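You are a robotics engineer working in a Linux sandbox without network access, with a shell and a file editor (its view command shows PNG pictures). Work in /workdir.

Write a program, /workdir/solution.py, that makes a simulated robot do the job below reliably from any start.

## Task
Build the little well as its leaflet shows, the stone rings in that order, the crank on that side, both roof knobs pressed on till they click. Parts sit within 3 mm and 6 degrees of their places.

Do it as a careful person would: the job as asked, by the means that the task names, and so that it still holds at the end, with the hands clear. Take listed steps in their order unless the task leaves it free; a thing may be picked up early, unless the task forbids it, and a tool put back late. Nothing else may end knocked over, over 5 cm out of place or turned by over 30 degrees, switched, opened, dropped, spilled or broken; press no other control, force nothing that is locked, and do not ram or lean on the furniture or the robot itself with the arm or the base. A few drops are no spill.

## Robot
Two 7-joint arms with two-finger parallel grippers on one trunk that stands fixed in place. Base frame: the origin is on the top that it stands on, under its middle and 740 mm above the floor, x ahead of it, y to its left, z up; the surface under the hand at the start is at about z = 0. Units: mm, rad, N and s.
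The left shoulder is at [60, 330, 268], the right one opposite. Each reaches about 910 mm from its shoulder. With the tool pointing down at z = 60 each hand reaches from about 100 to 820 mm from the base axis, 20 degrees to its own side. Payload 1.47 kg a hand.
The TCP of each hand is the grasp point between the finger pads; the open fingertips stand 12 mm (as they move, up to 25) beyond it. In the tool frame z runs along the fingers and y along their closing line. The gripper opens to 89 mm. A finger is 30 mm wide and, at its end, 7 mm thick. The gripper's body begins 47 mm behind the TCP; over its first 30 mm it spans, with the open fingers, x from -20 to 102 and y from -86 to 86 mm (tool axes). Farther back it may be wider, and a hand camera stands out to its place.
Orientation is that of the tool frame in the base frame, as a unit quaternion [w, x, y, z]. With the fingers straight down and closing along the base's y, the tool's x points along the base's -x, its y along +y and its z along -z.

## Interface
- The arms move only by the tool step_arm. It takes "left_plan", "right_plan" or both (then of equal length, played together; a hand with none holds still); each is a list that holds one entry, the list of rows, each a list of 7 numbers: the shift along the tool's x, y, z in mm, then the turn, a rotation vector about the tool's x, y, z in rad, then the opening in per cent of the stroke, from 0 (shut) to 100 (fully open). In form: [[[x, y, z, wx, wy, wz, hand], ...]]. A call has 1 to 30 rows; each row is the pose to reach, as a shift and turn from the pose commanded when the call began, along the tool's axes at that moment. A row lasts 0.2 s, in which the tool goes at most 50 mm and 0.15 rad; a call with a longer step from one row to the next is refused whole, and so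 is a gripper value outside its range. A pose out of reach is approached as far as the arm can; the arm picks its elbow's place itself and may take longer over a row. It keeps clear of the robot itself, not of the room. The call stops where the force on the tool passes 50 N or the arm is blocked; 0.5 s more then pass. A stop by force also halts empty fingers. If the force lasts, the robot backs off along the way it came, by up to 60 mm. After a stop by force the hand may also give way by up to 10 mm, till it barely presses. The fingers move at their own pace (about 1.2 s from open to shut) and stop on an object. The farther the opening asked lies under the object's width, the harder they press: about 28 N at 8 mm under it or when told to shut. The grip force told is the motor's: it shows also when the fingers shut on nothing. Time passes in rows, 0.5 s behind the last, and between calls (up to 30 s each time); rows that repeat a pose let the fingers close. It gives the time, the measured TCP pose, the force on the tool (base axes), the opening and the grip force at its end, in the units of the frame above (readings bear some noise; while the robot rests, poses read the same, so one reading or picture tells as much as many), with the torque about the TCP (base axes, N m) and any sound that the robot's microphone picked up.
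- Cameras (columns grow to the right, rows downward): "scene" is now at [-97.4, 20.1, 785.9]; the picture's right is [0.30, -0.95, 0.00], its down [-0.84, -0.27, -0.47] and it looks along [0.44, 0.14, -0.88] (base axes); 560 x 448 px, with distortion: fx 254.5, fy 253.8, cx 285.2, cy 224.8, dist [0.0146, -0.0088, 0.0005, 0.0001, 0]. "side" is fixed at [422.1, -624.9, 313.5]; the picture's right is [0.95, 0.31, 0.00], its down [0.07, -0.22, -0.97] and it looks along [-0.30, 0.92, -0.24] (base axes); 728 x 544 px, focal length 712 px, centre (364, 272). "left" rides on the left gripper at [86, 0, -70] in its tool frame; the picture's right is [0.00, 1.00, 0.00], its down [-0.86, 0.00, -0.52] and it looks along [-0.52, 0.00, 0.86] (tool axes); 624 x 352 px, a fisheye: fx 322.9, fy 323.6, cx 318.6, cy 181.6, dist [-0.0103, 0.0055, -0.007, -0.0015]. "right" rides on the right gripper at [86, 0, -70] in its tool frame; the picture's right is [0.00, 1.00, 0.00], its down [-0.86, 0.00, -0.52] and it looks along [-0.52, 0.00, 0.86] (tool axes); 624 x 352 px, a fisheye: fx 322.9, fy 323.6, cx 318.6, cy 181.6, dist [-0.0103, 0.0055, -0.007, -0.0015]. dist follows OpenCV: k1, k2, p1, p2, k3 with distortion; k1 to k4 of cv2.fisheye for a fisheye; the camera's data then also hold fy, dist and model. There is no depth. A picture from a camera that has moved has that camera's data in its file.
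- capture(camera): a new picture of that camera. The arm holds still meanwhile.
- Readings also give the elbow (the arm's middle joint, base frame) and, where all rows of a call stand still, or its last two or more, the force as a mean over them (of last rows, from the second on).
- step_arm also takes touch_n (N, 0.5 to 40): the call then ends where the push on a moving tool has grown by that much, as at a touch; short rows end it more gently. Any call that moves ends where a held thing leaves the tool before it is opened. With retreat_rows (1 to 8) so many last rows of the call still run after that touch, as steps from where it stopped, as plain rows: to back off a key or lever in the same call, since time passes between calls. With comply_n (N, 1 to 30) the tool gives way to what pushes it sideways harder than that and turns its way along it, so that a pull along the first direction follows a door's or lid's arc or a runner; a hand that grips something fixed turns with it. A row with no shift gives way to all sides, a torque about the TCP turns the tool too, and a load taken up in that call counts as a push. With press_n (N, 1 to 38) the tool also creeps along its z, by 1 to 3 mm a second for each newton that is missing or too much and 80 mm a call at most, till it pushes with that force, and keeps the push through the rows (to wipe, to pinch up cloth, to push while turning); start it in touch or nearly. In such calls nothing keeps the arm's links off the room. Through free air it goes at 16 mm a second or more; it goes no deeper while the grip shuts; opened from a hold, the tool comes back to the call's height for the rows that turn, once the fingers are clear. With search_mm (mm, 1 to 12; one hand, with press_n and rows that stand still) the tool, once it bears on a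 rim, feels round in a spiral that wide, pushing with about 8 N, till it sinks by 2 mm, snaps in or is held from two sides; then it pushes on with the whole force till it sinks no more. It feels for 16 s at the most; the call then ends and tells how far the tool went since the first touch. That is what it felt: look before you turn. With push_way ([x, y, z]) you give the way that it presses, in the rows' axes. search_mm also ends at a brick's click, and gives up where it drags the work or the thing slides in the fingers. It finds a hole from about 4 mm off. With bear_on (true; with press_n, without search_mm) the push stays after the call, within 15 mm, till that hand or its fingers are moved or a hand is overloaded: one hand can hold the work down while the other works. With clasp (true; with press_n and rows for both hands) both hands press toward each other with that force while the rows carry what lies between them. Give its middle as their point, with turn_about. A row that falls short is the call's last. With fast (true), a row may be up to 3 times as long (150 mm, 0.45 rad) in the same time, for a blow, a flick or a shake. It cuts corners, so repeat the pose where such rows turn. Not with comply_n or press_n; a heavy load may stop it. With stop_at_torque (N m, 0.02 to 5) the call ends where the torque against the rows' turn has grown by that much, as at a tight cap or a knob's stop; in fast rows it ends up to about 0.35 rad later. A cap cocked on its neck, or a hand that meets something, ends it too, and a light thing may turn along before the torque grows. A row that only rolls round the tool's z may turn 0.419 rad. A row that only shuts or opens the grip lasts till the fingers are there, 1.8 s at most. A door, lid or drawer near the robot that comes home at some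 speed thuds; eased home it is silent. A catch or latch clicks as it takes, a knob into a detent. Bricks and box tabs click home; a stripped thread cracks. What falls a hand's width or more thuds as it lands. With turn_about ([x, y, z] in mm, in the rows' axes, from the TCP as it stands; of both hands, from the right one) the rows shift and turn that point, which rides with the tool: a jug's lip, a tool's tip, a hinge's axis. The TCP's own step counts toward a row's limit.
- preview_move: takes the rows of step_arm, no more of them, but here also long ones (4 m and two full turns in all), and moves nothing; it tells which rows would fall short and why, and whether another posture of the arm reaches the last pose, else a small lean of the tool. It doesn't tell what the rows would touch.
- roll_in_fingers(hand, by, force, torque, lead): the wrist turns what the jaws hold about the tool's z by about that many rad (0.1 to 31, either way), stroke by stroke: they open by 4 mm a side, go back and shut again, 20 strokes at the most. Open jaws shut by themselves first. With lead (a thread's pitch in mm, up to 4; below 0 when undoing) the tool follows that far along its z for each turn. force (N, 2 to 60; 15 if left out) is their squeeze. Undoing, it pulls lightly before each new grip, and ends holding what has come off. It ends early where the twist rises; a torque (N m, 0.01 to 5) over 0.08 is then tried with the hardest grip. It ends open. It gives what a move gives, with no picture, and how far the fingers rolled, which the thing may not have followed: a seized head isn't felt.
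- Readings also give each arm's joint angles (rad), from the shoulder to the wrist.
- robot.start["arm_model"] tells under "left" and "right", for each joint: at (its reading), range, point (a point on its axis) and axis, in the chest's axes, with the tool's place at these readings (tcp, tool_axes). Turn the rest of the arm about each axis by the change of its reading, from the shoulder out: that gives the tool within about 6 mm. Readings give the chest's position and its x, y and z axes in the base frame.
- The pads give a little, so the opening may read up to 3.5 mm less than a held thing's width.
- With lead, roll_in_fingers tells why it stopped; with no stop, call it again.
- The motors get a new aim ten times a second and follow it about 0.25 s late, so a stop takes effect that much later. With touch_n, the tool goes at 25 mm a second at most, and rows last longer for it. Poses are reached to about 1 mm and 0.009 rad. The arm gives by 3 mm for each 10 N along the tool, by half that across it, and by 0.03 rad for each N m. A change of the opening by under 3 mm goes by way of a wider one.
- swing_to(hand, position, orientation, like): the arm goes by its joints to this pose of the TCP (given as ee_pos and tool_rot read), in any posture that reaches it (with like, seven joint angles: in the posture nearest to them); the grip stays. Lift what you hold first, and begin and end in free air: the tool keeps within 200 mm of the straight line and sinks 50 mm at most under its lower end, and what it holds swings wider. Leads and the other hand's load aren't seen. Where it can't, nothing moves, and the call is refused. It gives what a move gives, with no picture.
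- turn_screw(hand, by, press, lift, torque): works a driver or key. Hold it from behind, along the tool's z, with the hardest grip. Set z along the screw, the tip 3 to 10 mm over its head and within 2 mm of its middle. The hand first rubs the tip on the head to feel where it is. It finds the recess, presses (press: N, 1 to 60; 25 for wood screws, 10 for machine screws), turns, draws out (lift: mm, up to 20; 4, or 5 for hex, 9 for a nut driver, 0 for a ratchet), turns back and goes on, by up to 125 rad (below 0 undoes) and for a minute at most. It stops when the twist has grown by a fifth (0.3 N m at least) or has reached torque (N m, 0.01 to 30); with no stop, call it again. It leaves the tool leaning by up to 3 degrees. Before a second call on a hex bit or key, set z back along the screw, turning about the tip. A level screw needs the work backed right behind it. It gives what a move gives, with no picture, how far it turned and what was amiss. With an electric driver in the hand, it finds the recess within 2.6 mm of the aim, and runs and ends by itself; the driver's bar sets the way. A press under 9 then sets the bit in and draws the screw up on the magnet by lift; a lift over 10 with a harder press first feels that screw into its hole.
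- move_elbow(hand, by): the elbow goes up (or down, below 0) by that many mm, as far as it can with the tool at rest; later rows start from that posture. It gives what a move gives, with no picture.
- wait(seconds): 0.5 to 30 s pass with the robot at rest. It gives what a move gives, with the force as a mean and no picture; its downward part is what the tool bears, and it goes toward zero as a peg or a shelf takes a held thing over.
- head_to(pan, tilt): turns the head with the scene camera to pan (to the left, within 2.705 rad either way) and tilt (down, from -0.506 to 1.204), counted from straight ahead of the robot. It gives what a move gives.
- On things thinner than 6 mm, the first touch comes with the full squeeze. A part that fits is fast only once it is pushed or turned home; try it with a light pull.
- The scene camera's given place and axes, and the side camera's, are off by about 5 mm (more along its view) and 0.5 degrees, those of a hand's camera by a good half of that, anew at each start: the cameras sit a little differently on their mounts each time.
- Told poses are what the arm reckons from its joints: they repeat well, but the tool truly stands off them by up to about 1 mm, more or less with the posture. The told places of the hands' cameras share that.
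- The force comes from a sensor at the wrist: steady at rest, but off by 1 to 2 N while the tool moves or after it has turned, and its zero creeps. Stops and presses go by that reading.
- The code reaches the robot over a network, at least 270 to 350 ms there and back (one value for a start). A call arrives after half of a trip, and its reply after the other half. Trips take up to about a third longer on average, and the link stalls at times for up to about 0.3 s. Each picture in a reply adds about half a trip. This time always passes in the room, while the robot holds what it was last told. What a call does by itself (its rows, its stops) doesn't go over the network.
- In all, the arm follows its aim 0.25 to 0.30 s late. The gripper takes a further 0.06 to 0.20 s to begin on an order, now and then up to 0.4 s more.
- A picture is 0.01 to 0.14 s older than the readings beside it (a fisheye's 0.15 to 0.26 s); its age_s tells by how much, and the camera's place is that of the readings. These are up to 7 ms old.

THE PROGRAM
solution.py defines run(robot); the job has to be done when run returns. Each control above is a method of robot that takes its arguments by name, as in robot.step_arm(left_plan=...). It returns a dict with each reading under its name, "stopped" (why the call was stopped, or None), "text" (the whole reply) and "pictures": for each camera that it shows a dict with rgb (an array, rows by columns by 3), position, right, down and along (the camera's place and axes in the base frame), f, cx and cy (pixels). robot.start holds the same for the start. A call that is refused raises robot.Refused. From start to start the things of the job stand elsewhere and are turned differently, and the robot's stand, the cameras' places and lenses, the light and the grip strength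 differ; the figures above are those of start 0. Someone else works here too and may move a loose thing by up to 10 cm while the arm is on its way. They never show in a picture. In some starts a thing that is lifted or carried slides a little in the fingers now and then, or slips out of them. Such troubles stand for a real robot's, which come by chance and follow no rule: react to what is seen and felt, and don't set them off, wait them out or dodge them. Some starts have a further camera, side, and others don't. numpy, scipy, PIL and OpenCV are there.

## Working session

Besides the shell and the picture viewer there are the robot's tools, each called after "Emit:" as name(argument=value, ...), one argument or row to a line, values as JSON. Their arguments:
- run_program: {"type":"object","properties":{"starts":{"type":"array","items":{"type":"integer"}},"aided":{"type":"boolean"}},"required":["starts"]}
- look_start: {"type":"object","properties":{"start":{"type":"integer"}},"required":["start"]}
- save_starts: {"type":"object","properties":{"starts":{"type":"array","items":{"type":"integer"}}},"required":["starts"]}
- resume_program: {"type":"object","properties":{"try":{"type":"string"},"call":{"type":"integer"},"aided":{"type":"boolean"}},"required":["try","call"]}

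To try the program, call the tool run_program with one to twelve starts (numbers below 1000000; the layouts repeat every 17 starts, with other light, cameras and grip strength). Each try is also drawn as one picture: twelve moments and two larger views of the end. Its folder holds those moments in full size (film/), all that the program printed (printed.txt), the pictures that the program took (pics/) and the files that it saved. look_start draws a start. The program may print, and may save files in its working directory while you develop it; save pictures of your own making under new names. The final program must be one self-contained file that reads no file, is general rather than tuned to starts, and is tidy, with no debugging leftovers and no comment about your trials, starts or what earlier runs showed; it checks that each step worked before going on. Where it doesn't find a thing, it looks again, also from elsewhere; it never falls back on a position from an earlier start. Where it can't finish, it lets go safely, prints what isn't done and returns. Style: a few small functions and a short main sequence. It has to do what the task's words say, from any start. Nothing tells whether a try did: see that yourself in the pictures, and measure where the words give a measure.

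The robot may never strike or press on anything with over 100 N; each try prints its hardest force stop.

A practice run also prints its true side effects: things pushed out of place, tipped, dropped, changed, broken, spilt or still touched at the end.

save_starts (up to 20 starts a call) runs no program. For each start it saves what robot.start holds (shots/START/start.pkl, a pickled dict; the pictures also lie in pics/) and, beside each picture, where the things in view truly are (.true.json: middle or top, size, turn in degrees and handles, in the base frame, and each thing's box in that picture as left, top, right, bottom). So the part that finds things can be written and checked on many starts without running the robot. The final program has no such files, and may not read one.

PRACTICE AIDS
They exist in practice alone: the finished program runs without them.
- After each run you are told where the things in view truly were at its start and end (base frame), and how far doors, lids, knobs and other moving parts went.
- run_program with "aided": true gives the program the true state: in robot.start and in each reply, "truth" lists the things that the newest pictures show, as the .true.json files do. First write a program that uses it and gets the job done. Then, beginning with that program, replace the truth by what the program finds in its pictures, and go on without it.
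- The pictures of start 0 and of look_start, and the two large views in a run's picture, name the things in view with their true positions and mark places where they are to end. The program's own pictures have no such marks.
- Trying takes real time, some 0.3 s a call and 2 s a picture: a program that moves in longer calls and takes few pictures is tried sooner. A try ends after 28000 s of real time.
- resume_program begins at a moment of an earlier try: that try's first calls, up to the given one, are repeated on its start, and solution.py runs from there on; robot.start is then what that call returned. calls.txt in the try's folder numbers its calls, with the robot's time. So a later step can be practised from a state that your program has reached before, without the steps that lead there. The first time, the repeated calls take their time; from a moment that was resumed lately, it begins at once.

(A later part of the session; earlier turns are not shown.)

```bash
cd /workdir && cat src/70_put.py src/80_job.py; cat dev/log.py dev/drops.py build.sh resume.sh lg.sh lf.sh dev/ed.py
```

```text
# ---------------------------------------------------------------- putting in place

# Tries at an opening, in steps along the camera's way of looking, which is measured worst, and across it.
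NUDGES = 0.9 * np.array([(0, 0), (0, 0), (1, 0), (-1, 0), (0, 1), (0, -1), (2, 0), (-2, 0), (1, 1), (-1, -1), (1, -1), (-1, 1)])


def measure_hold(arm, room, view):
    """Works out from a picture how the part sits in the fingers, where it may have slid; tells whether it could."""
    part = arm.part
    pose, shape = view.tool @ arm.held, part.kind.shape
    pinch = view.tool @ shift(*min(moved(arm.held, part.kind.pinch.points), key=lambda point: norm(point - (0, 0, 20))))
    firm = fit(shape, pose, [view], (1.5, 1.5, 0.3, 1, 1.5, 0.5), room.things(), pinch)
    slid = fit(shape, pose, [view], (4, 1, 9, 1, 10, 1), room.things(), pinch)
    six = lambda found: untwist(inv(pinch) @ found.pose @ inv(pose) @ pinch)
    log('hold firm', firm.score, six(firm)[[0, 1, 4]], 'slid', slid.score, six(slid)[[0, 2, 4]], 'SLID' * (slid.score > 1.3 * firm.score))
    DEV('measure', arm, part, view, arm.held, room.base.pose)
    found = slid if slid.score > 1.3 * firm.score else firm
    if found.score > SURE:
        arm.carry(part, inv(view.tool) @ found.pose)
    view.screens += placed(view.tool @ arm.held, shape)
    return found.score > SURE


def measure_base(room, views):
    """Sets the base's pose right, as this posture of the arm sees it."""
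    base = room.base
    found = fit(base.kind.shape, base.pose, views, (3, 3, 0.5, 0, 0, 1), room.things([base]))
    log('base', found.score, found.seen, untwist(inv(base.pose) @ found.pose)[[0, 1, 2, 5]])
    if found.score > 0.35:
        base.move_to(found.pose)


def measure_posts(room, views):
    """Works out how the posts lean; under the roof they stand where its holes are."""
    roof = next((part for part in room.base.riders if part.name == "roof"), None)
    if roof:
        found = fit(roof.kind.shape, roof.pose, views, (3, 3, 0.5, 0, 1, 1.5), room.things([roof]))
        log('  roof', found.score, found.seen, untwist(inv(room.base.pose) @ found.pose))
        roof.pose = found.pose if found.score > 0.35 else roof.pose
    for k, post in room.posts.items():
        if roof:
            upright = room.base.pose @ SOCKETS[k]
            off = min(moved(roof.pose, [(-52, 0, 37), (52, 0, 37)]) - moved(upright, (0, 0, 150)), key=norm)
            post.pose = shift(*off[:2]) @ upright
            continue
        found = fit(post.kind.shape, post.pose, views, (0.5, 0.5, 0, 3, 3, 1), room.things([post]), post.pose @ shift(z=9))
        log('  post', found.score, found.seen, moved(inv(room.base.pose) @ found.pose, (0, 0, 157))[:2])
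        post.pose = found.pose if found.score > 0.35 and found.seen > 0.07 else post.pose


def side_views(arm):
    """Pictures from the left and right of where the hand is, to see past what it holds."""
    middle, views = arm.aim, []
    for side in (1, -1):
        poses = [shift(*side * far * middle[:3, 1] + (0, 0, up)) @ middle for far in (90, 65, 40) for up in (0, 30)]
        arm.move(next(filter(arm.can_move, poses), middle))
        views.append(arm.look())
        arm.move(middle)
    return views


def entry_shift(room, place):
    """The motion that takes a part from straight over its place to where the leaning posts meet it."""
    if not place.guides:
        return np.eye(4)
    height = (0, 0, 157 if spot(place.pose)[2] > 112 else 87)
    upright = np.array([moved(room.base.pose @ SOCKETS[k], height)[:2] for k in place.guides])
    leaning = np.array([moved(room.posts[k].pose, height)[:2] for k in place.guides])
    ways = [(points[-1] - points[0]) @ (1, 1j) for points in (upright, leaning)]
    yaw = np.angle(ways[1] * ways[0].conjugate(), deg=True) if len(place.guides) > 1 else 0
    return shift(*leaning.mean(0)) @ turn(z=yaw) @ shift(*-upright.mean(0))


def bring(arm, room, place):
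    """Carries the part over its place and measures both; gives the pose on the base that the part is to take."""
    goals = place.pose @ spins(arm.part.kind.period)
    tools = room.base.pose @ goals @ inv(arm.held)
    blind = [hidden(room.things(), moved(tool, arm.load[:, :3]), spot(tool @ arm.mount)).mean()
             for tool in shift(z=place.depth) @ tools]
    costs = awkwardness(arm, room, arm.part, tools, 40 * np.array(blind) + shunning(room, tools))
    goal = goals[go_over(arm, room, tools, costs)]
    DEV('brought', arm, arm.part)
    views = side_views(arm) if place.guides else [arm.look()]
    if not any([measure_hold(arm, room, view) for view in views]):
        raise Trouble(f"can't make out the {arm.part.name} in the fingers")
    measure_base(room, views)
    if place.guides:
        measure_posts(room, views)
    return goal


def insert(arm, room, place, goal, nudge):
    """Lowers the part into its place, bringing leaning posts upright with it; gives how far it stayed short."""
    ahead = unit(arm.aim[:3, 0] * (1, 1, 0))
    home = shift(*nudge[0] * ahead + nudge[1] * np.cross(ahead, (0, 0, 1))) @ room.base.pose @ goal @ inv(arm.held)
    entry = entry_shift(room, place) @ home
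    if arm.part.name == "knob":
        home = entry
    if not (come_down(arm, shift(z=place.depth + 4) @ entry, 5) or arm.feel(shift(z=place.depth - 5) @ entry, 1.5, 5)):
        if not arm.feel(shift(z=min(2, place.depth - 5)) @ home, 4, 8):
            arm.feel(shift(z=-4) @ home, 1, 6)
    log('insert', nudge, 'short', spot(arm.pose)[2] - spot(home)[2], 'of', place.depth, 'foot', (spot(arm.pose @ arm.held) - spot(home @ arm.held))[:2])
    return spot(arm.pose)[2] - spot(home)[2]


def release(arm, room, pose):
    """Lets go of the part in this pose; from under one that is to topple the fingers are drawn back."""
    part = arm.part
    arm.carry(None, None)
    part.pose = pose
    arm.set_grip(part.kind.pinch.width + 2 * GAPS[-1] if part.kind.rolls else opening_at(room, part, arm.aim))
    if part.kind.rolls:
        part.pose = None
        arm.move(arm.aim @ shift(z=-30), 8)
    lift(arm, room)


def put(arm, room, place):
    """Puts the held part in its place and lets go of it."""
    goal, part, arm.clicked = bring(arm, room, place), arm.part, False
    for nudge in NUDGES:
        short = insert(arm, room, place, goal, nudge)
        if -3.5 < short < min(4, place.depth / 3):
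            return release(arm, room, room.base.pose @ goal)
        DEV('down', arm, part, arm.look(), arm.held, room.base.pose)
        if 0.7 < short - place.depth < 8:
            # It met the rim early, so it is farther along the camera's line of sight than it seemed.
            sight = spot(arm.held) - spot(arm.mount)
            arm.carry(part, shift(*sight * (place.depth - short) / (arm.aim[2, :3] @ sight)) @ arm.held)
        arm.move(shift(z=max(place.depth - short, 0) + 14) @ arm.aim, 8)
        measure_hold(arm, room, arm.look())
    raise Trouble(f"the {part.name} didn't go in")


def check(arm, room, part, place):
    """Looks from both sides whether the part sits where it belongs."""
    views, kind = side_views(arm), part.kind
    measure_base(room, views)
    measure_posts(room, views)
    goal = min(room.base.pose @ place.pose @ spins(kind.period), key=lambda goal: norm(goal - part.pose))
    middle, screens = shift(z=kind.probes[:, 2].mean()), room.things([part])
    found = fit(kind.shape, goal, views, (5, 5, 5, 4, 4, 4 * bool(kind.period)), screens, goal @ middle)
    part.pose = faced(part.name, found.pose, views, screens)
    off = untwist(inv(goal @ middle) @ part.pose @ middle)
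    log('check', found.score, found.seen, off)
    for view in views: DEV('check', arm, part, view, goal)
    if found.score < 0.3 or norm(off[:2]) > place.slack or abs(off[2]) > 3 or norm(off[3:5]) > 6 or abs(off[5]) > 5.5:
        raise Trouble(f"the {part.name} doesn't sit right")
    part.pose = part.pose if part.name == "post" else goal


def press_home(arm, room, knob):
    """Presses on a knob with shut fingers, unless it was heard to click on."""
    if not arm.clicked:
        arm.set_grip(0)
        tools = shift(*spot(knob.pose) + (0, 0, 18 + fingertip(0))) @ spins(30) @ DOWN
        tool = tools[go_over(arm, room, tools, np.zeros(len(tools)))]
        come_down(arm, shift(z=5) @ tool, 5)
        arm.feel(shift(z=-8) @ tool, 1, 15)
        lift(arm, room)
    if not arm.clicked:
        raise Trouble("the knob didn't click")


# ---------------------------------------------------------------- setting down on the way

def free_spots(arm, room, radius):
    """The roomiest spots on the table round the base for a thing of this radius, each with its cost."""
    spots = dots(*2 * [np.arange(-240, 241, 20)], [0])
    spots = spots[norm(spots, axis=1) < 260] + spot(room.base.pose) * (1, 1, 0)
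    keep_off = ((room.things(), 0), (room.base.solids, 40), (room.fixed(), 50), (arm.column + HEAD_POLE, 80))
    space = np.min([distance(solids, spots + (0, 0, 5)) - more for solids, more in keep_off], 0) - radius
    chosen = []
    for k in np.argsort(-space)[:(space > 10).sum()]:
        if spots[k, 0] > arm.foot[0] and all(norm(spots[k] - other) > 70 for other, _ in chosen):
            chosen.append((spots[k], 300 / space[k]))
    return chosen[:6]


def rests(kind, held):
    """Poses over the origin in which a held part can be let go, and their costs: on its foot, about to drop onto it, or lying."""
    line, points = unit(held[1, :3] * (1, 1, 0)), skin(kind.shape, 4)
    tilts = {0: 0} if kind.lying is None else {0: 0, 90: 60, -90: 60}
    if kind.lying is not None and points[:, 2].max() < 40:
        tilts.update({14: 4, -14: 4, 22: 8, -22: 8, 28: 14, -28: 14})
    turns = [(turn(x=roll), 0) for roll in kind.rolls] or [(turn(*line * tilt), cost) for tilt, cost in tilts.items()]
    poses = [(turned @ shift(z=-kind.probes[:, 2].mean()), cost) for turned, cost in turns]
    return [(shift(z=-moved(pose, points)[:, 2].min()) @ pose, cost) for pose, cost in poses]


def set_down(arm, room):
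    """Sets the held part down on a free spot, so that it can be picked up in a better way."""
    part, kind = arm.part, arm.part.kind
    measure_hold(arm, room, arm.look())
    offers = [(shift(*at) @ spin @ rest, cost + more) for rest, more in rests(kind, arm.held)
              for at, cost in free_spots(arm, room, norm(moved(rest, skin(kind.shape, 10))[:, :2], axis=1).max())
              for spin in spins(30)]
    if not offers:
        raise Trouble(f"found no free spot for the {part.name}")
    poses, costs = (np.array(column) for column in zip(*offers))
    costs = awkwardness(arm, room, part, poses @ inv(arm.held), costs)
    lying = np.flatnonzero((abs(poses[:, 2, 2]) < 0.1) & np.isfinite(costs))
    if len(lying):
        slanted = grasp(kind.pinch.width, kind.pinch.width / 2 - 1.5, LYING_SLANTS[0])
        tools = [shift(*moved(pose, kind.pinch.points[0])) @ turn(z=heading(pose @ turn(y=-90))) @ slanted for pose in poses[lying]]
        costs[lying] += np.minimum(awkwardness(arm, room, part, np.array(tools)), 100)
    pose = poses[go_over(arm, room, poses @ inv(arm.held), costs)]
    log('set down', part.name, spot(pose), 'tilt', np.degrees(np.arccos(pose[2, 2].clip(-1, 1))), costs.min())
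    if not come_down(arm, shift(z=4) @ pose @ inv(arm.held), 4):
        arm.feel(shift(z=-10) @ arm.aim, 1, 3)
    if is_upright(pose):
        pose = shift(*spot(pose)[:2]) @ turn(z=heading(pose))
    part.haunts = [pose]
    release(arm, room, pose)
# ---------------------------------------------------------------- the job

def free_hand(arm, room):
    """Gets the hand empty and up."""
    if not arm.part and arm.grip == 0:
        arm.set_grip(min(arm.opening + 8, FULLY_OPEN))
    lift(arm, room)
    if arm.part:
        set_down(arm, room)


def regroup(arm, room):
    """Frees the hand, and finds any part that has left the fingers."""
    free_hand(arm, room)
    for part in room.parts:
        if part.pose is None:
            find(arm, room, part, spot(arm.pose))


def fit_part(arm, room, name, place):
    """Does one step of the leaflet, trying anew after trouble."""
    room.shunned = []
    for _ in range(20):
        try:
            regroup(arm, room)
            part = choose(arm, room, name, place)
            if pick(arm, room, part, place if part.name == name else None):
                put(arm, room, place)
                check(arm, room, part, place)
                if name == "knob":
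                    press_home(arm, room, part)
                return room.base.riders.append(part)
        except Trouble as trouble:
            print(f"Trying anew: {trouble}")
            log('TROUBLE', str(trouble), arm.reply['clock'], spot(arm.pose))
            room.shunned.append(arm.pose)
            if len(room.shunned) >= 8:
                break
    raise Trouble(f"gave up on the {name}")


def withdraw(arm, room):
    """Sets down what the hand still holds and takes the arm out of the way."""
    try:
        free_hand(arm, room)
        park(arm)
    except Trouble as trouble:
        print(f"Couldn't withdraw: {trouble}")


def run(robot):
    room = Room()
    arm = Arm(robot, "left", room)
    steps = RESUME(arm, room)
    try:
        if not steps:
            room.wall = 13 + arm.leftmost()
            room.idle_arm = park(Arm(robot, "right", room))
            survey(arm, room)
            steps = read_steps(arm, room)
            log('wall', room.wall, 'base', untwist(room.base.pose), len(room.views))
        while steps:
            DEV('step', arm, room, steps)
            fit_part(arm, room, *steps[0])
            steps.pop(0)
    except Trouble as trouble:
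        print(f"Not done: {trouble}; left to fit: {', '.join(name for name, _ in steps) or 'all'}")
        log('FAILED', str(trouble))
    withdraw(arm, room)
    log('END', arm.reply['clock'], time.process_time())
import pickle, time, base64
np.set_printoptions(precision=2, suppress=True, linewidth=250)
LOG = open('log.txt', 'w') if __name__ != 'solution' else None
RECORD = []
RECFILE = open('record.pks', 'wb') if LOG else None
CALLS = [0]
STATE = None
def log(*a):
    print(*[('%.2f' % x if isinstance(x, float) else x) for x in a], file=LOG, flush=True)
_init = View.__init__
def _look(self):
    reply = self.robot.capture(camera=self.name); picture = reply['pictures'][self.name]; CALLS[0] += 1
    view = View(picture, self)
    view.raw = (picture, {k: x for k, x in self.reply.items() if k not in ('pictures', 'truth')} | {'truth': reply.get('truth')}, self.mount_error)
    try:
        truth = reply.get('truth') or []
        truth = truth['things'] if isinstance(truth, dict) else truth
        for t in truth if self.part else ():
            pose = self.pose @ self.held
            mine = moved(pose, {'post': (0, -6, 78.5), 'windlass': (11.7, 6, 6), 'beam': (0, 0, 5), 'roof': (0, 0, 18.5), 'knob': (0, 0, 9), 'pail': (0, 0, 16.5)}.get(self.part.name, (0, 0, 6)))
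            if self.part.name.split()[-1] == t['name'].split()[-1] and norm(np.array(t['centre']) - mine) < 11.5:
                log('    truth-mine in tool', (np.array(t['centre']) - mine) @ self.pose[:3, :3], 'yaw', t['yaw'] - heading(pose) if self.part.kind.period else '', 'tilt', t['tilt'])
    except Exception as e:
        log('truth?', repr(e))
    ALL.append(view.raw); pickle.dump(ALL.pop(), ALLFILE); ALLFILE.flush()
    return view
Arm.look = _look
ALL = []; ALLFILE = open('all.pks', 'wb') if LOG else None
def DEV(tag, arm, *a):
    if tag == 'step':
        room, steps = a; k = 12 - len(steps)
        NOW[:] = k, steps[0][0]
        log('== STEP', k, steps[0][0], 'clock', arm.reply['clock'], 'cpu', time.process_time(), 'call', CALLS[0])
        pickle.dump(dict(k=k, calls=CALLS[0], start={x: y for x, y in START[0].items() if x not in ('pictures', 'truth')} | {'pictures': {n: {x: y for x, y in p.items() if x != 'rgb'} for n, p in START[0]['pictures'].items()}},
                         mount=arm.mount_error, aim=arm.aim, grip=arm.grip, wall=room.wall, clutter=room.clutter, idle=[tuple(s) for s in room.idle_arm], steps=[(n, tuple(p)) for n, p in steps],
                         poses=[t.pose for t in (room.base, room.leaflet, room.block)], parts=[(t.name, t.pose, t in room.base.riders, t in room.block.riders) for t in room.parts]), open(f'state{k}.pkl', 'wb'))
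        return
    if tag in ('lifted', 'brought'):
        if (NOW[0], tag) in DROPS and arm.part and arm.part.name == NOW[1]: _drop(arm, tag)
        return
    if tag == 'gripped':
        a = (a[0], arm.look(), a[0].pose)
    RECORD.append((tag, a[0].name, a[1].raw, a[2:]))
    pickle.dump(RECORD.pop(), RECFILE); RECFILE.flush()
START = []
_ainit = Arm.__init__
def _anew(self, robot, name, room):
    now = robot.start
    if STATE: robot.start = STATE['start']
    START.append(robot.start)
    _ainit(self, robot, name, room)
    robot.start = self.reply = now
Arm.__init__ = _anew
def RESUME(arm, room):
    if not STATE: return []
    s = STATE; CALLS[0] = s['calls']
    arm.mount_error, arm.aim, arm.grip = s['mount'], s['aim'], s['grip']
    room.wall, room.wall_strength, room.clutter, room.idle_arm = s['wall'], 9, s['clutter'], [Solid(*x) for x in s['idle']]
    room.base.pose, room.leaflet.pose, room.block.pose = s['poses']
    room.parts = [Thing(n, p) for n, p, *_ in s['parts']]
    room.base.riders, room.block.riders = ([t for t, x in zip(room.parts, s['parts']) if x[k]] for k in (2, 3))
    if 'lost' in s:
        part = [t for t in room.loose if t.name == s['steps'][0][0]][s['lost']]
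        if part in room.block.riders: room.block.riders.remove(part)
        part.haunts, part.pose, arm.aim, arm.grip = [part.pose, room.base.pose @ s['steps'][0][1][0]], None, arm.pose, 0
    arm.step([arm.aim])
    return [(n, Place(*p)) for n, p in s['steps']]
_call = Arm.call
def _logged(self, control, aim, **arguments):
    CALLS[0] += 1
    try:
        return _call(self, control, aim, **arguments)
    finally:
        for line in self.reply['text'].split('\n'):
            if any(w in line for w in ('leant', 'click', 'thud', 'sound', 'heard')): log('  TEXT', line[:200])
        stop = self.reply['stopped']
        if stop and 'changed by as much as was asked' not in stop: log('  STOP', control, stop[:160], 'opening', self.opening)
Arm.call = _logged
NOW, DROPS = [None, None], []
def _drop(arm, tag):
    DROPS.remove((NOW[0], tag)); log('INDUCED DROP', arm.part.name, tag, spot(arm.pose))
    part, held = arm.part, arm.held
    arm.carry(None, None); arm.set_grip(part.kind.pinch.width + 5); arm.carry(part, held); arm.set_grip(0)
_swing = Arm.swing
def _swing_drop(self, start, goal):
    if (NOW[0], 'mid') in DROPS and self.part and self.part.name == NOW[1]:
        DROPS.remove((NOW[0], 'mid')); u = np.random.default_rng(NOW[0] + CALLS[0]).uniform(0.1, 0.7)
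        mid = start + (goal - start) * u
        _swing(self, start, mid); log('INDUCED DROP', self.part.name, 'mid', spot(self.pose))
        far = norm(spot(self.tools(goal)) - spot(self.tools(mid))); n = int(max(far / 30, np.abs(goal - mid).max() / 0.06)) + 2
        poses = self.tools(np.linspace(mid, goal, n + 1)[1:6]); part, held = self.part, self.held
        self.carry(None, None); self.grip = part.kind.pinch.width + 5
        try: self.step(poses)
        except Trouble as e: log('drop?', e)
        _swing(self, self.joints, goal); self.carry(part, held); self.set_grip(0)
    _swing(self, start, goal)
Arm.swing = _swing_drop
_find = find
def find(arm, room, thing, around):
    _find(arm, room, thing, around)
    if thing.haunts:
        for t in (room.views[-1].raw[1].get('truth') or []):
            if t['name'].split()[-1] == thing.name.split()[-1]: log('    truth', t['name'], np.array(t['centre']), t['yaw'], t['tilt'])
_run = run
def run(robot):
    dice = np.random.default_rng(int(robot.start['pictures']['scene']['rgb'].sum()))
    weights = np.array([1, 0.5, 0.5, 1, 3, 2, 2, 2, 2, 2, 2, 2])
    for k in dice.choice(12, 3, replace=False, p=weights / weights.sum()):
        DROPS.append((int(k), str(dice.choice(['lifted', 'lifted', 'mid', 'mid', 'brought']))))
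    log('DROPS', sorted(DROPS))
    _run(robot)
#!/bin/bash
cd /workdir; python3 - "$@" <<'P'
import glob,sys
parts=[open(f).read().strip('\n') for f in sorted(glob.glob('src/*.py'))]+[open(f).read() for f in sys.argv[1:]]
open('solution.py','w').write('\n\n\n'.join(parts)+'\n')
P
python3 -c "import solution"
#!/bin/bash
# ./resume.sh RUN STEP [CALL] : builds solution.py to go on from that step; prints the call number. With CALL: the step's part is lost at that call
cd /workdir; python3 - "$@" <<'P'
import glob,sys,base64,pickle
f=glob.glob('runs/%s*/state%s.pkl'%tuple(sys.argv[1:3]))[0]; s=pickle.load(open(f,'rb'))
if len(sys.argv)>3: s['calls']=int(sys.argv[3]); s['lost']=int(sys.argv[4]) if len(sys.argv)>4 else 0
open('dev/state.py','w').write('STATE = pickle.loads(base64.b64decode(%r))\n'%base64.b64encode(pickle.dumps(s)))
c=s['calls']; print(f,'call',c, [l for l in open(f.rsplit('/',1)[0]+'/calls.txt') if l.startswith('%d '%c)])
P
./build.sh dev/log.py dev/state.py
#!/bin/bash
grep -v "STOP step_arm stopped in row .* (left hand): the force on the tool changed" /workdir/runs/$1*/log.txt | cut -c1-${2:-220}
#!/bin/bash
# ./lf.sh RUN FROMPATTERN : short log
./lg.sh $1 ${3:-150} | sed -n "/$2/,\$p" | grep -v "truth \(grey\|cream\|red\|gas\)\|^offer\|^base\|^  roof\|^  post\|^refused\|^find .* 0.00 None\|STOP step_arm stopped in row .* held"
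def sub(f,a,b):
    f='/workdir/src/'+f if '/' not in f else f
    s=open(f).read(); assert s.count(a)==1,(f,a,s.count(a)); open(f,'w').write(s.replace(a,b))
def between(f,a,b,new):
    f='/workdir/src/'+f if '/' not in f else f
    s=open(f).read(); i=s.index(a); j=s.index(b,i) if b else len(s); open(f,'w').write(s[:i]+new+s[j:])
```

```bash
cd /workdir && cat dev/rec.py; ls; ls dev; ls runs | tail -30
```

```text
import sys; sys.path.insert(0,'/workdir/dev')
from data import *
def items(d):
    if os.path.exists(d+'/record.pkl'): return pickle.load(open(d+'/record.pkl','rb'))
    f=open(d+'/record.pks','rb'); out=[]
    while f.peek(1): out.append(pickle.load(f))
    return out
def record(run,only=None):
    d=glob.glob('/workdir/runs/%s*'%run)[0]; s=int(d.split('start')[-1])%17
    arm=Arm(FakeRobot(start(s)),'left',None); out=[]
    for tag,name,(pic,rd,me),extra in items(d):
        if only and name not in only: continue
        a=Arm.__new__(Arm); a.__dict__.update(arm.__dict__); a.reply=rd; a.mount_error=me
        v=View(pic,a); v.tag,v.name,v.extra,v.pic=tag,name,extra,pic; out.append(v)
    return out
def zoom(v,centre,half=(80,60),sc=4,solids=(),screens=(),cols=((0,0,255),(0,255,0),(255,0,0))):
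    im=bright(v.pic['rgb'][...,::-1].copy()) if hasattr(v,'pic') else bgr(v)
    im=cv2.resize(im,None,fx=sc,fy=sc,interpolation=cv2.INTER_CUBIC)
    for S_,c in zip(solids,cols): draw(im,v,S_,c,sc,screens)
    u,w=(v.project(np.array(centre,float))*sc).astype(int); hx,hy=half[0]*sc,half[1]*sc
    im=cv2.copyMakeBorder(im,hy*3,hy*3,hx*3,hx*3,cv2.BORDER_CONSTANT)
    return im[w+2*hy:w+4*hy,u+2*hx:u+4*hx][::-1,::-1].copy()
def tile(ims,cols=3,f='/workdir/dev/m.png'):
    h=max(i.shape[0] for i in ims); w=max(i.shape[1] for i in ims); rows=(len(ims)+cols-1)//cols
    out=np.zeros((rows*h,cols*w,3),np.uint8)
    for k,i in enumerate(ims): out[k//cols*h:k//cols*h+i.shape[0],k%cols*w:k%cols*w+i.shape[1]]=i
    cv2.imwrite(f,out)
def every(run):
    d=glob.glob('/workdir/runs/%s*'%run)[0]; s=int(d.split('start')[-1])%17
    room=Room(); arm=Arm(FakeRobot(start(s)),'left',room); out=[]; f=open(d+'/all.pks','rb')
    while f.peek(1):
        pic,rd,me=pickle.load(f)
        a=Arm.__new__(Arm); a.__dict__.update(arm.__dict__); a.reply=rd; a.mount_error=me
        v=View(pic,a); v.pic=pic; v.truth=rd.get('truth'); out.append(v)
    return out
def state(run,k):
    d=glob.glob('/workdir/runs/%s*'%run)[0]; s=pickle.load(open(d+'/state%d.pkl'%k,'rb'))
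    room=Room(); arm=Arm(FakeRobot(s['start']),'left',room)
    arm.mount_error, arm.aim, arm.grip = s['mount'], s['aim'], s['grip']
    room.wall, room.wall_strength, room.clutter, room.idle_arm = s['wall'], 9, s['clutter'], [Solid(*x) for x in s['idle']]
    room.base.pose, room.leaflet.pose, room.block.pose = s['poses']
    room.parts = [Thing(n, p) for n, p, *_ in s['parts']]
    room.base.riders, room.block.riders = ([t for t, x in zip(room.parts, s['parts']) if x[k]] for k in (2, 3))
    return arm,room,[(n, Place(*p)) for n, p in s['steps']]
class Lazy:
    """views of a run, made on demand"""
    def __init__(s,run):
        d=glob.glob('/workdir/runs/%s*'%run)[0]; n=int(d.split('start')[-1])%17
        s.arm=Arm(FakeRobot(start(n)),'left',Room()); s.f=open(d+'/all.pks','rb'); s.at=[]; s.rd=[]
        while s.f.peek(1):
            s.at.append(s.f.tell()); s.rd.append(pickle.load(s.f)[1])
    def __len__(s): return len(s.at)
    def __getitem__(s,k):
        s.f.seek(s.at[k]); pic,rd,me=pickle.load(s.f)
        a=Arm.__new__(Arm); a.__dict__.update(s.arm.__dict__); a.reply=rd; a.mount_error=me
        v=View(pic,a); v.pic=pic; v.truth=rd.get('truth'); return v
build.sh
dev
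lf.sh
lg.sh
pics
resume.sh
runs
shots
solution.py
src
start0
armfit.py
boundary.pkl
cache_cal0.pkl
cache_cal1.pkl
cache_cal10.pkl
cache_cal11.pkl
cache_cal12.pkl
cache_cal13.pkl
cache_cal14.pkl
cache_cal15.pkl
cache_cal16.pkl
cache_cal2.pkl
cache_cal3.pkl
cache_cal4.pkl
cache_cal5.pkl
cache_cal6.pkl
cache_cal7.pkl
cache_cal8.pkl
cache_cal9.pkl
cam.py
d1.py
d2.py
data.py
dims.py
drops.py
dry.py
dryall.sh
e1.py
ed.py
kin.py
lib0.py
lib1.py
log.py
lying.pkl
m.png
mont.py
o1.txt
o2.txt
o3.txt
ortho.py
p1.json
pairs.pkl
pl.py
plan.py
rec.py
refine.py
res.pkl
sheet.py
src_0610
src_before_general
state.py
summ.py
summ.txt
t1.py
t2.py
t3.py
t4.py
t5.py
t6.py
t7.py
t8.py
t9.py
t_collect.py
t_noise.py
t_probe.py
tints.pkl
u1.py
u2.py
u3.py
u4.py
u5.py
u6.py
v1.py
v10.py
v11.py
v12.py
v13.py
v2.py
v3.py
v4.py
v5.py
v6.py
v7.py
v7b.py
v8.py
v9.py
w1.py
w10.py
w11.py
w12.py
w13.py
w2.py
w3.py
w4.py
w5.py
w6.py
w7.py
w8.py
w9.py
x1.py
x2.py
x3.py
x4.py
x5.py
y1.py
y2.py
y3.py
y4.py
y5.py
y6.py
y7.py
022_start42
022_start44
022_start45
022_start48
022_start49
023_start51
023_start52
023_start53
023_start54
023_start56
023_start57
023_start62
023_start63
023_start64
023_start65
023_start66
023_start67
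024_start57
025_start68
025_start69
025_start70
025_start71
025_start72
025_start73
025_start75
025_start76
025_start77
025_start78
025_start80
025_start83
```

```bash
cd /workdir && ./lf.sh 025_start71 "DROPS" 170 | tail -90
```

```text
between 0.48 of 0.59 1.00 [0.54 0.19 0.  ] hold [  -0.   -0. -165.]
shut 53.20 spin -0.00
    truth-mine in tool [-0.4   0.32 -0.14] yaw  tilt 0
hold firm 0.50 [ 0.05  1.44 -0.41] slid 0.53 [-0.68  1.04 -1.16] 
set down grey ring [194.8  -91.25  -0.8 ] tilt 0.00 8.52
hold grey ring cost 50.58 ready False lean 0.00 [ 0.   -0.   24.04]
look grey ring 0.52 [ 0.11 -0.14  0.  ] other 0.52 [194.91 -91.39   0.     0.     0.     0.  ]
between 0.47 of 0.57 1.00 [0.26 0.5  0.  ] hold [  -0.   -0. -165.]
shut 52.80 spin 0.00
    truth-mine in tool [0.36 0.43 0.56] yaw  tilt 0
hold firm 0.52 [ 0.12  1.22 -0.23] slid 0.54 [-0.57  1.01 -0.94] 
set down grey ring [194.8  -91.25  -0.8 ] tilt 0.00 8.51
hold grey ring cost 50.63 ready False lean 0.00 [ 0.   -0.   24.04]
look grey ring 0.52 [-0.69 -0.13  0.  ] other 0.52 [194.1  -91.37   0.     0.     0.     0.  ]
between 0.51 of 0.57 1.00 [0.75 0.45 0.01] hold [  -0.   -0. -165.]
shut 52.80 spin -0.00
    truth-mine in tool [0.07 0.54 0.06] yaw  tilt 0
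hold firm 0.50 [ 0.6   1.09 -0.06] slid 0.55 [-0.37  1.38 -1.01] 
set down grey ring [194.8  -91.25  -0.8 ] tilt 0.00 8.51
hold grey ring cost 50.56 ready False lean 0.00 [ 0.   -0.   24.04]
look grey ring 0.54 [-0.96 -0.19  0.  ] other 0.54 [193.83 -91.44   0.     0.     0.     0.  ]
between 0.49 of 0.58 1.00 [ 0.74  0.83 -0.  ] hold [  -0.   -0. -165.]
shut 52.80 spin 0.00
    truth-mine in tool [-0.97  0.26 -0.54] yaw  tilt 0
hold firm 0.53 [-1.02  1.31 -0.7 ] slid 0.53 [-1.35  0.38 -1.04] 
set down grey ring [194.8  -91.25  -0.8 ] tilt 0.00 8.51
hold grey ring cost 50.61 ready False lean 0.00 [ 0.   -0.   24.04]
look grey ring 0.56 [ 0.5  -0.62  0.  ] other 0.56 [195.3  -91.87   0.     0.     0.     0.  ]
between 0.45 of 0.60 1.00 [1.15 0.51 0.  ] hold [  -0.   -0. -165.]
shut 52.40 spin -0.00
    truth-mine in tool [-0.75  0.3   0.56] yaw  tilt 0
hold firm 0.47 [0.22 1.31 0.19] slid 0.53 [-0.81  1.49 -1.05] 
set down grey ring [194.8  -91.25  -0.8 ] tilt 0.00 8.51
hold grey ring cost 50.56 ready False lean 0.00 [ 0.   -0.   24.04]
look grey ring 0.54 [-0.91  0.26  0.  ] other 0.54 [193.88 -90.99   0.     0.     0.     0.  ]
between 0.47 of 0.59 1.00 [ 0.38  0.31 -0.  ] hold [  -0.   -0. -165.]
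shut 52.40 spin 0.00
    truth-mine in tool [0.76 0.15 0.76] yaw  tilt 0
hold firm 0.46 [1.04 1.18 0.38] slid 0.53 [-0.16  1.75 -0.92] 
set down grey ring [194.8  -91.25  -0.8 ] tilt 0.00 8.53
hold grey ring cost 50.62 ready False lean 0.00 [ 0.   -0.   24.04]
look grey ring 0.55 [-0.72 -0.13  0.  ] other 0.55 [194.07 -91.37   0.     0.     0.     0.  ]
between 0.49 of 0.59 1.00 [ 0.76  0.07 -0.  ] hold [  -0.   -0. -165.]
shut 52.10 spin 0.00
    truth-mine in tool [-0.38  0.14 -0.94] yaw  tilt 0
hold firm 0.50 [-0.6   1.25 -0.52] slid 0.51 [-1.07  0.62 -1.  ] 
set down grey ring [194.8  -91.25  -0.8 ] tilt 0.00 8.52
hold grey ring cost 50.64 ready False lean 0.00 [ 0.   -0.   24.04]
look grey ring 0.54 [ 0.59 -0.5   0.  ] other 0.54 [195.39 -91.75   0.     0.     0.     0.  ]
between 0.51 of 0.58 1.00 [0.69 0.3  0.01] hold [  -0.   -0. -165.]
shut 52.10 spin -0.00
    truth-mine in tool [0.13 0.52 0.06] yaw  tilt 0
hold firm 0.49 [ 0.22  1.23 -0.05] slid 0.54 [-0.87  1.54 -1.12] 
set down grey ring [194.8  -91.25  -0.8 ] tilt 0.00 8.51
hold grey ring cost 50.58 ready False lean 0.00 [ 0.   -0.   24.04]
look grey ring 0.52 [ 0.25 -0.59  0.  ] other 0.52 [195.03 -91.86   0.     0.     0.     0.  ]
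between 0.48 of 0.56 1.00 [0.2  0.18 0.01] hold [  -0.   -0. -165.]
shut 52.10 spin -0.00
    truth-mine in tool [0.   0.04 0.06] yaw  tilt 0
hold firm 0.51 [ 0.14  0.91 -0.19] slid 0.55 [-0.81  1.34 -1.09] 
set down grey ring [194.8  -91.25  -0.8 ] tilt 0.00 8.51
hold grey ring cost 50.62 ready False lean 0.00 [ 0.   -0.   24.04]
look grey ring 0.55 [-0.52 -0.47  0.  ] other 0.55 [194.28 -91.73   0.     0.     0.     0.  ]
between 0.47 of 0.59 1.00 [0.55 0.3  0.  ] hold [  -0.   -0. -165.]
shut 52.10 spin -0.00
    truth-mine in tool [-0.21 -0.26  0.06] yaw  tilt 0
hold firm 0.48 [ 0.04  1.36 -0.1 ] slid 0.54 [-1.04  1.53 -1.18] 
set down grey ring [194.8  -91.25  -0.8 ] tilt 0.00 8.52
hold grey ring cost 50.57 ready False lean 0.00 [ 0.   -0.   24.04]
look grey ring 0.55 [-0.24 -0.1   0.  ] other 0.55 [194.55 -91.35   0.     0.     0.     0.  ]
between 0.49 of 0.59 1.00 [0.61 0.54 0.  ] hold [  -0.   -0. -165.]
shut 52.10 spin 0.00
    truth-mine in tool [ 0.3  -0.29  0.06] yaw  tilt 0
hold firm 0.52 [-0.03  1.17 -0.41] slid 0.54 [-0.73  1.   -1.08] 
set down grey ring [194.8  -91.25  -0.8 ] tilt 0.00 8.51
hold grey ring cost 50.63 ready False lean 0.00 [ 0.   -0.   24.04]
look grey ring 0.54 [ 0.49 -0.36  0.  ] other 0.54 [195.29 -91.61   0.     0.     0.     0.  ]
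between 0.48 of 0.59 1.00 [ 0.38  0.09 -0.  ] hold [  -0.   -0. -165.]
shut 52.10 spin 0.00
    truth-mine in tool [0.65 0.27 0.96] yaw  tilt 0
hold firm 0.48 [0.66 1.14 0.  ] slid 0.55 [-0.52  1.66 -1.15] 
set down grey ring [194.8  -91.25  -0.8 ] tilt 0.00 8.51
hold grey ring cost 50.57 ready False lean 0.00 [ 0.   -0.   24.04]
look grey ring 0.56 [-0.55  0.1   0.  ] other 0.56 [194.24 -91.14   0.     0.     0.     0.  ]
between 0.50 of 0.60 1.00 [0.42 0.13 0.  ] hold [  -0.   -0. -165.]
shut 52.10 spin -0.00
FAILED gave up on the grey ring
    truth-mine in tool [ 0.05 -0.15 -1.64] yaw  tilt 0
hold firm 0.54 [-0.59  0.94 -1.29] slid 0.54 [-0.38 -0.38 -1.17] 
END 760.20 236.61
```

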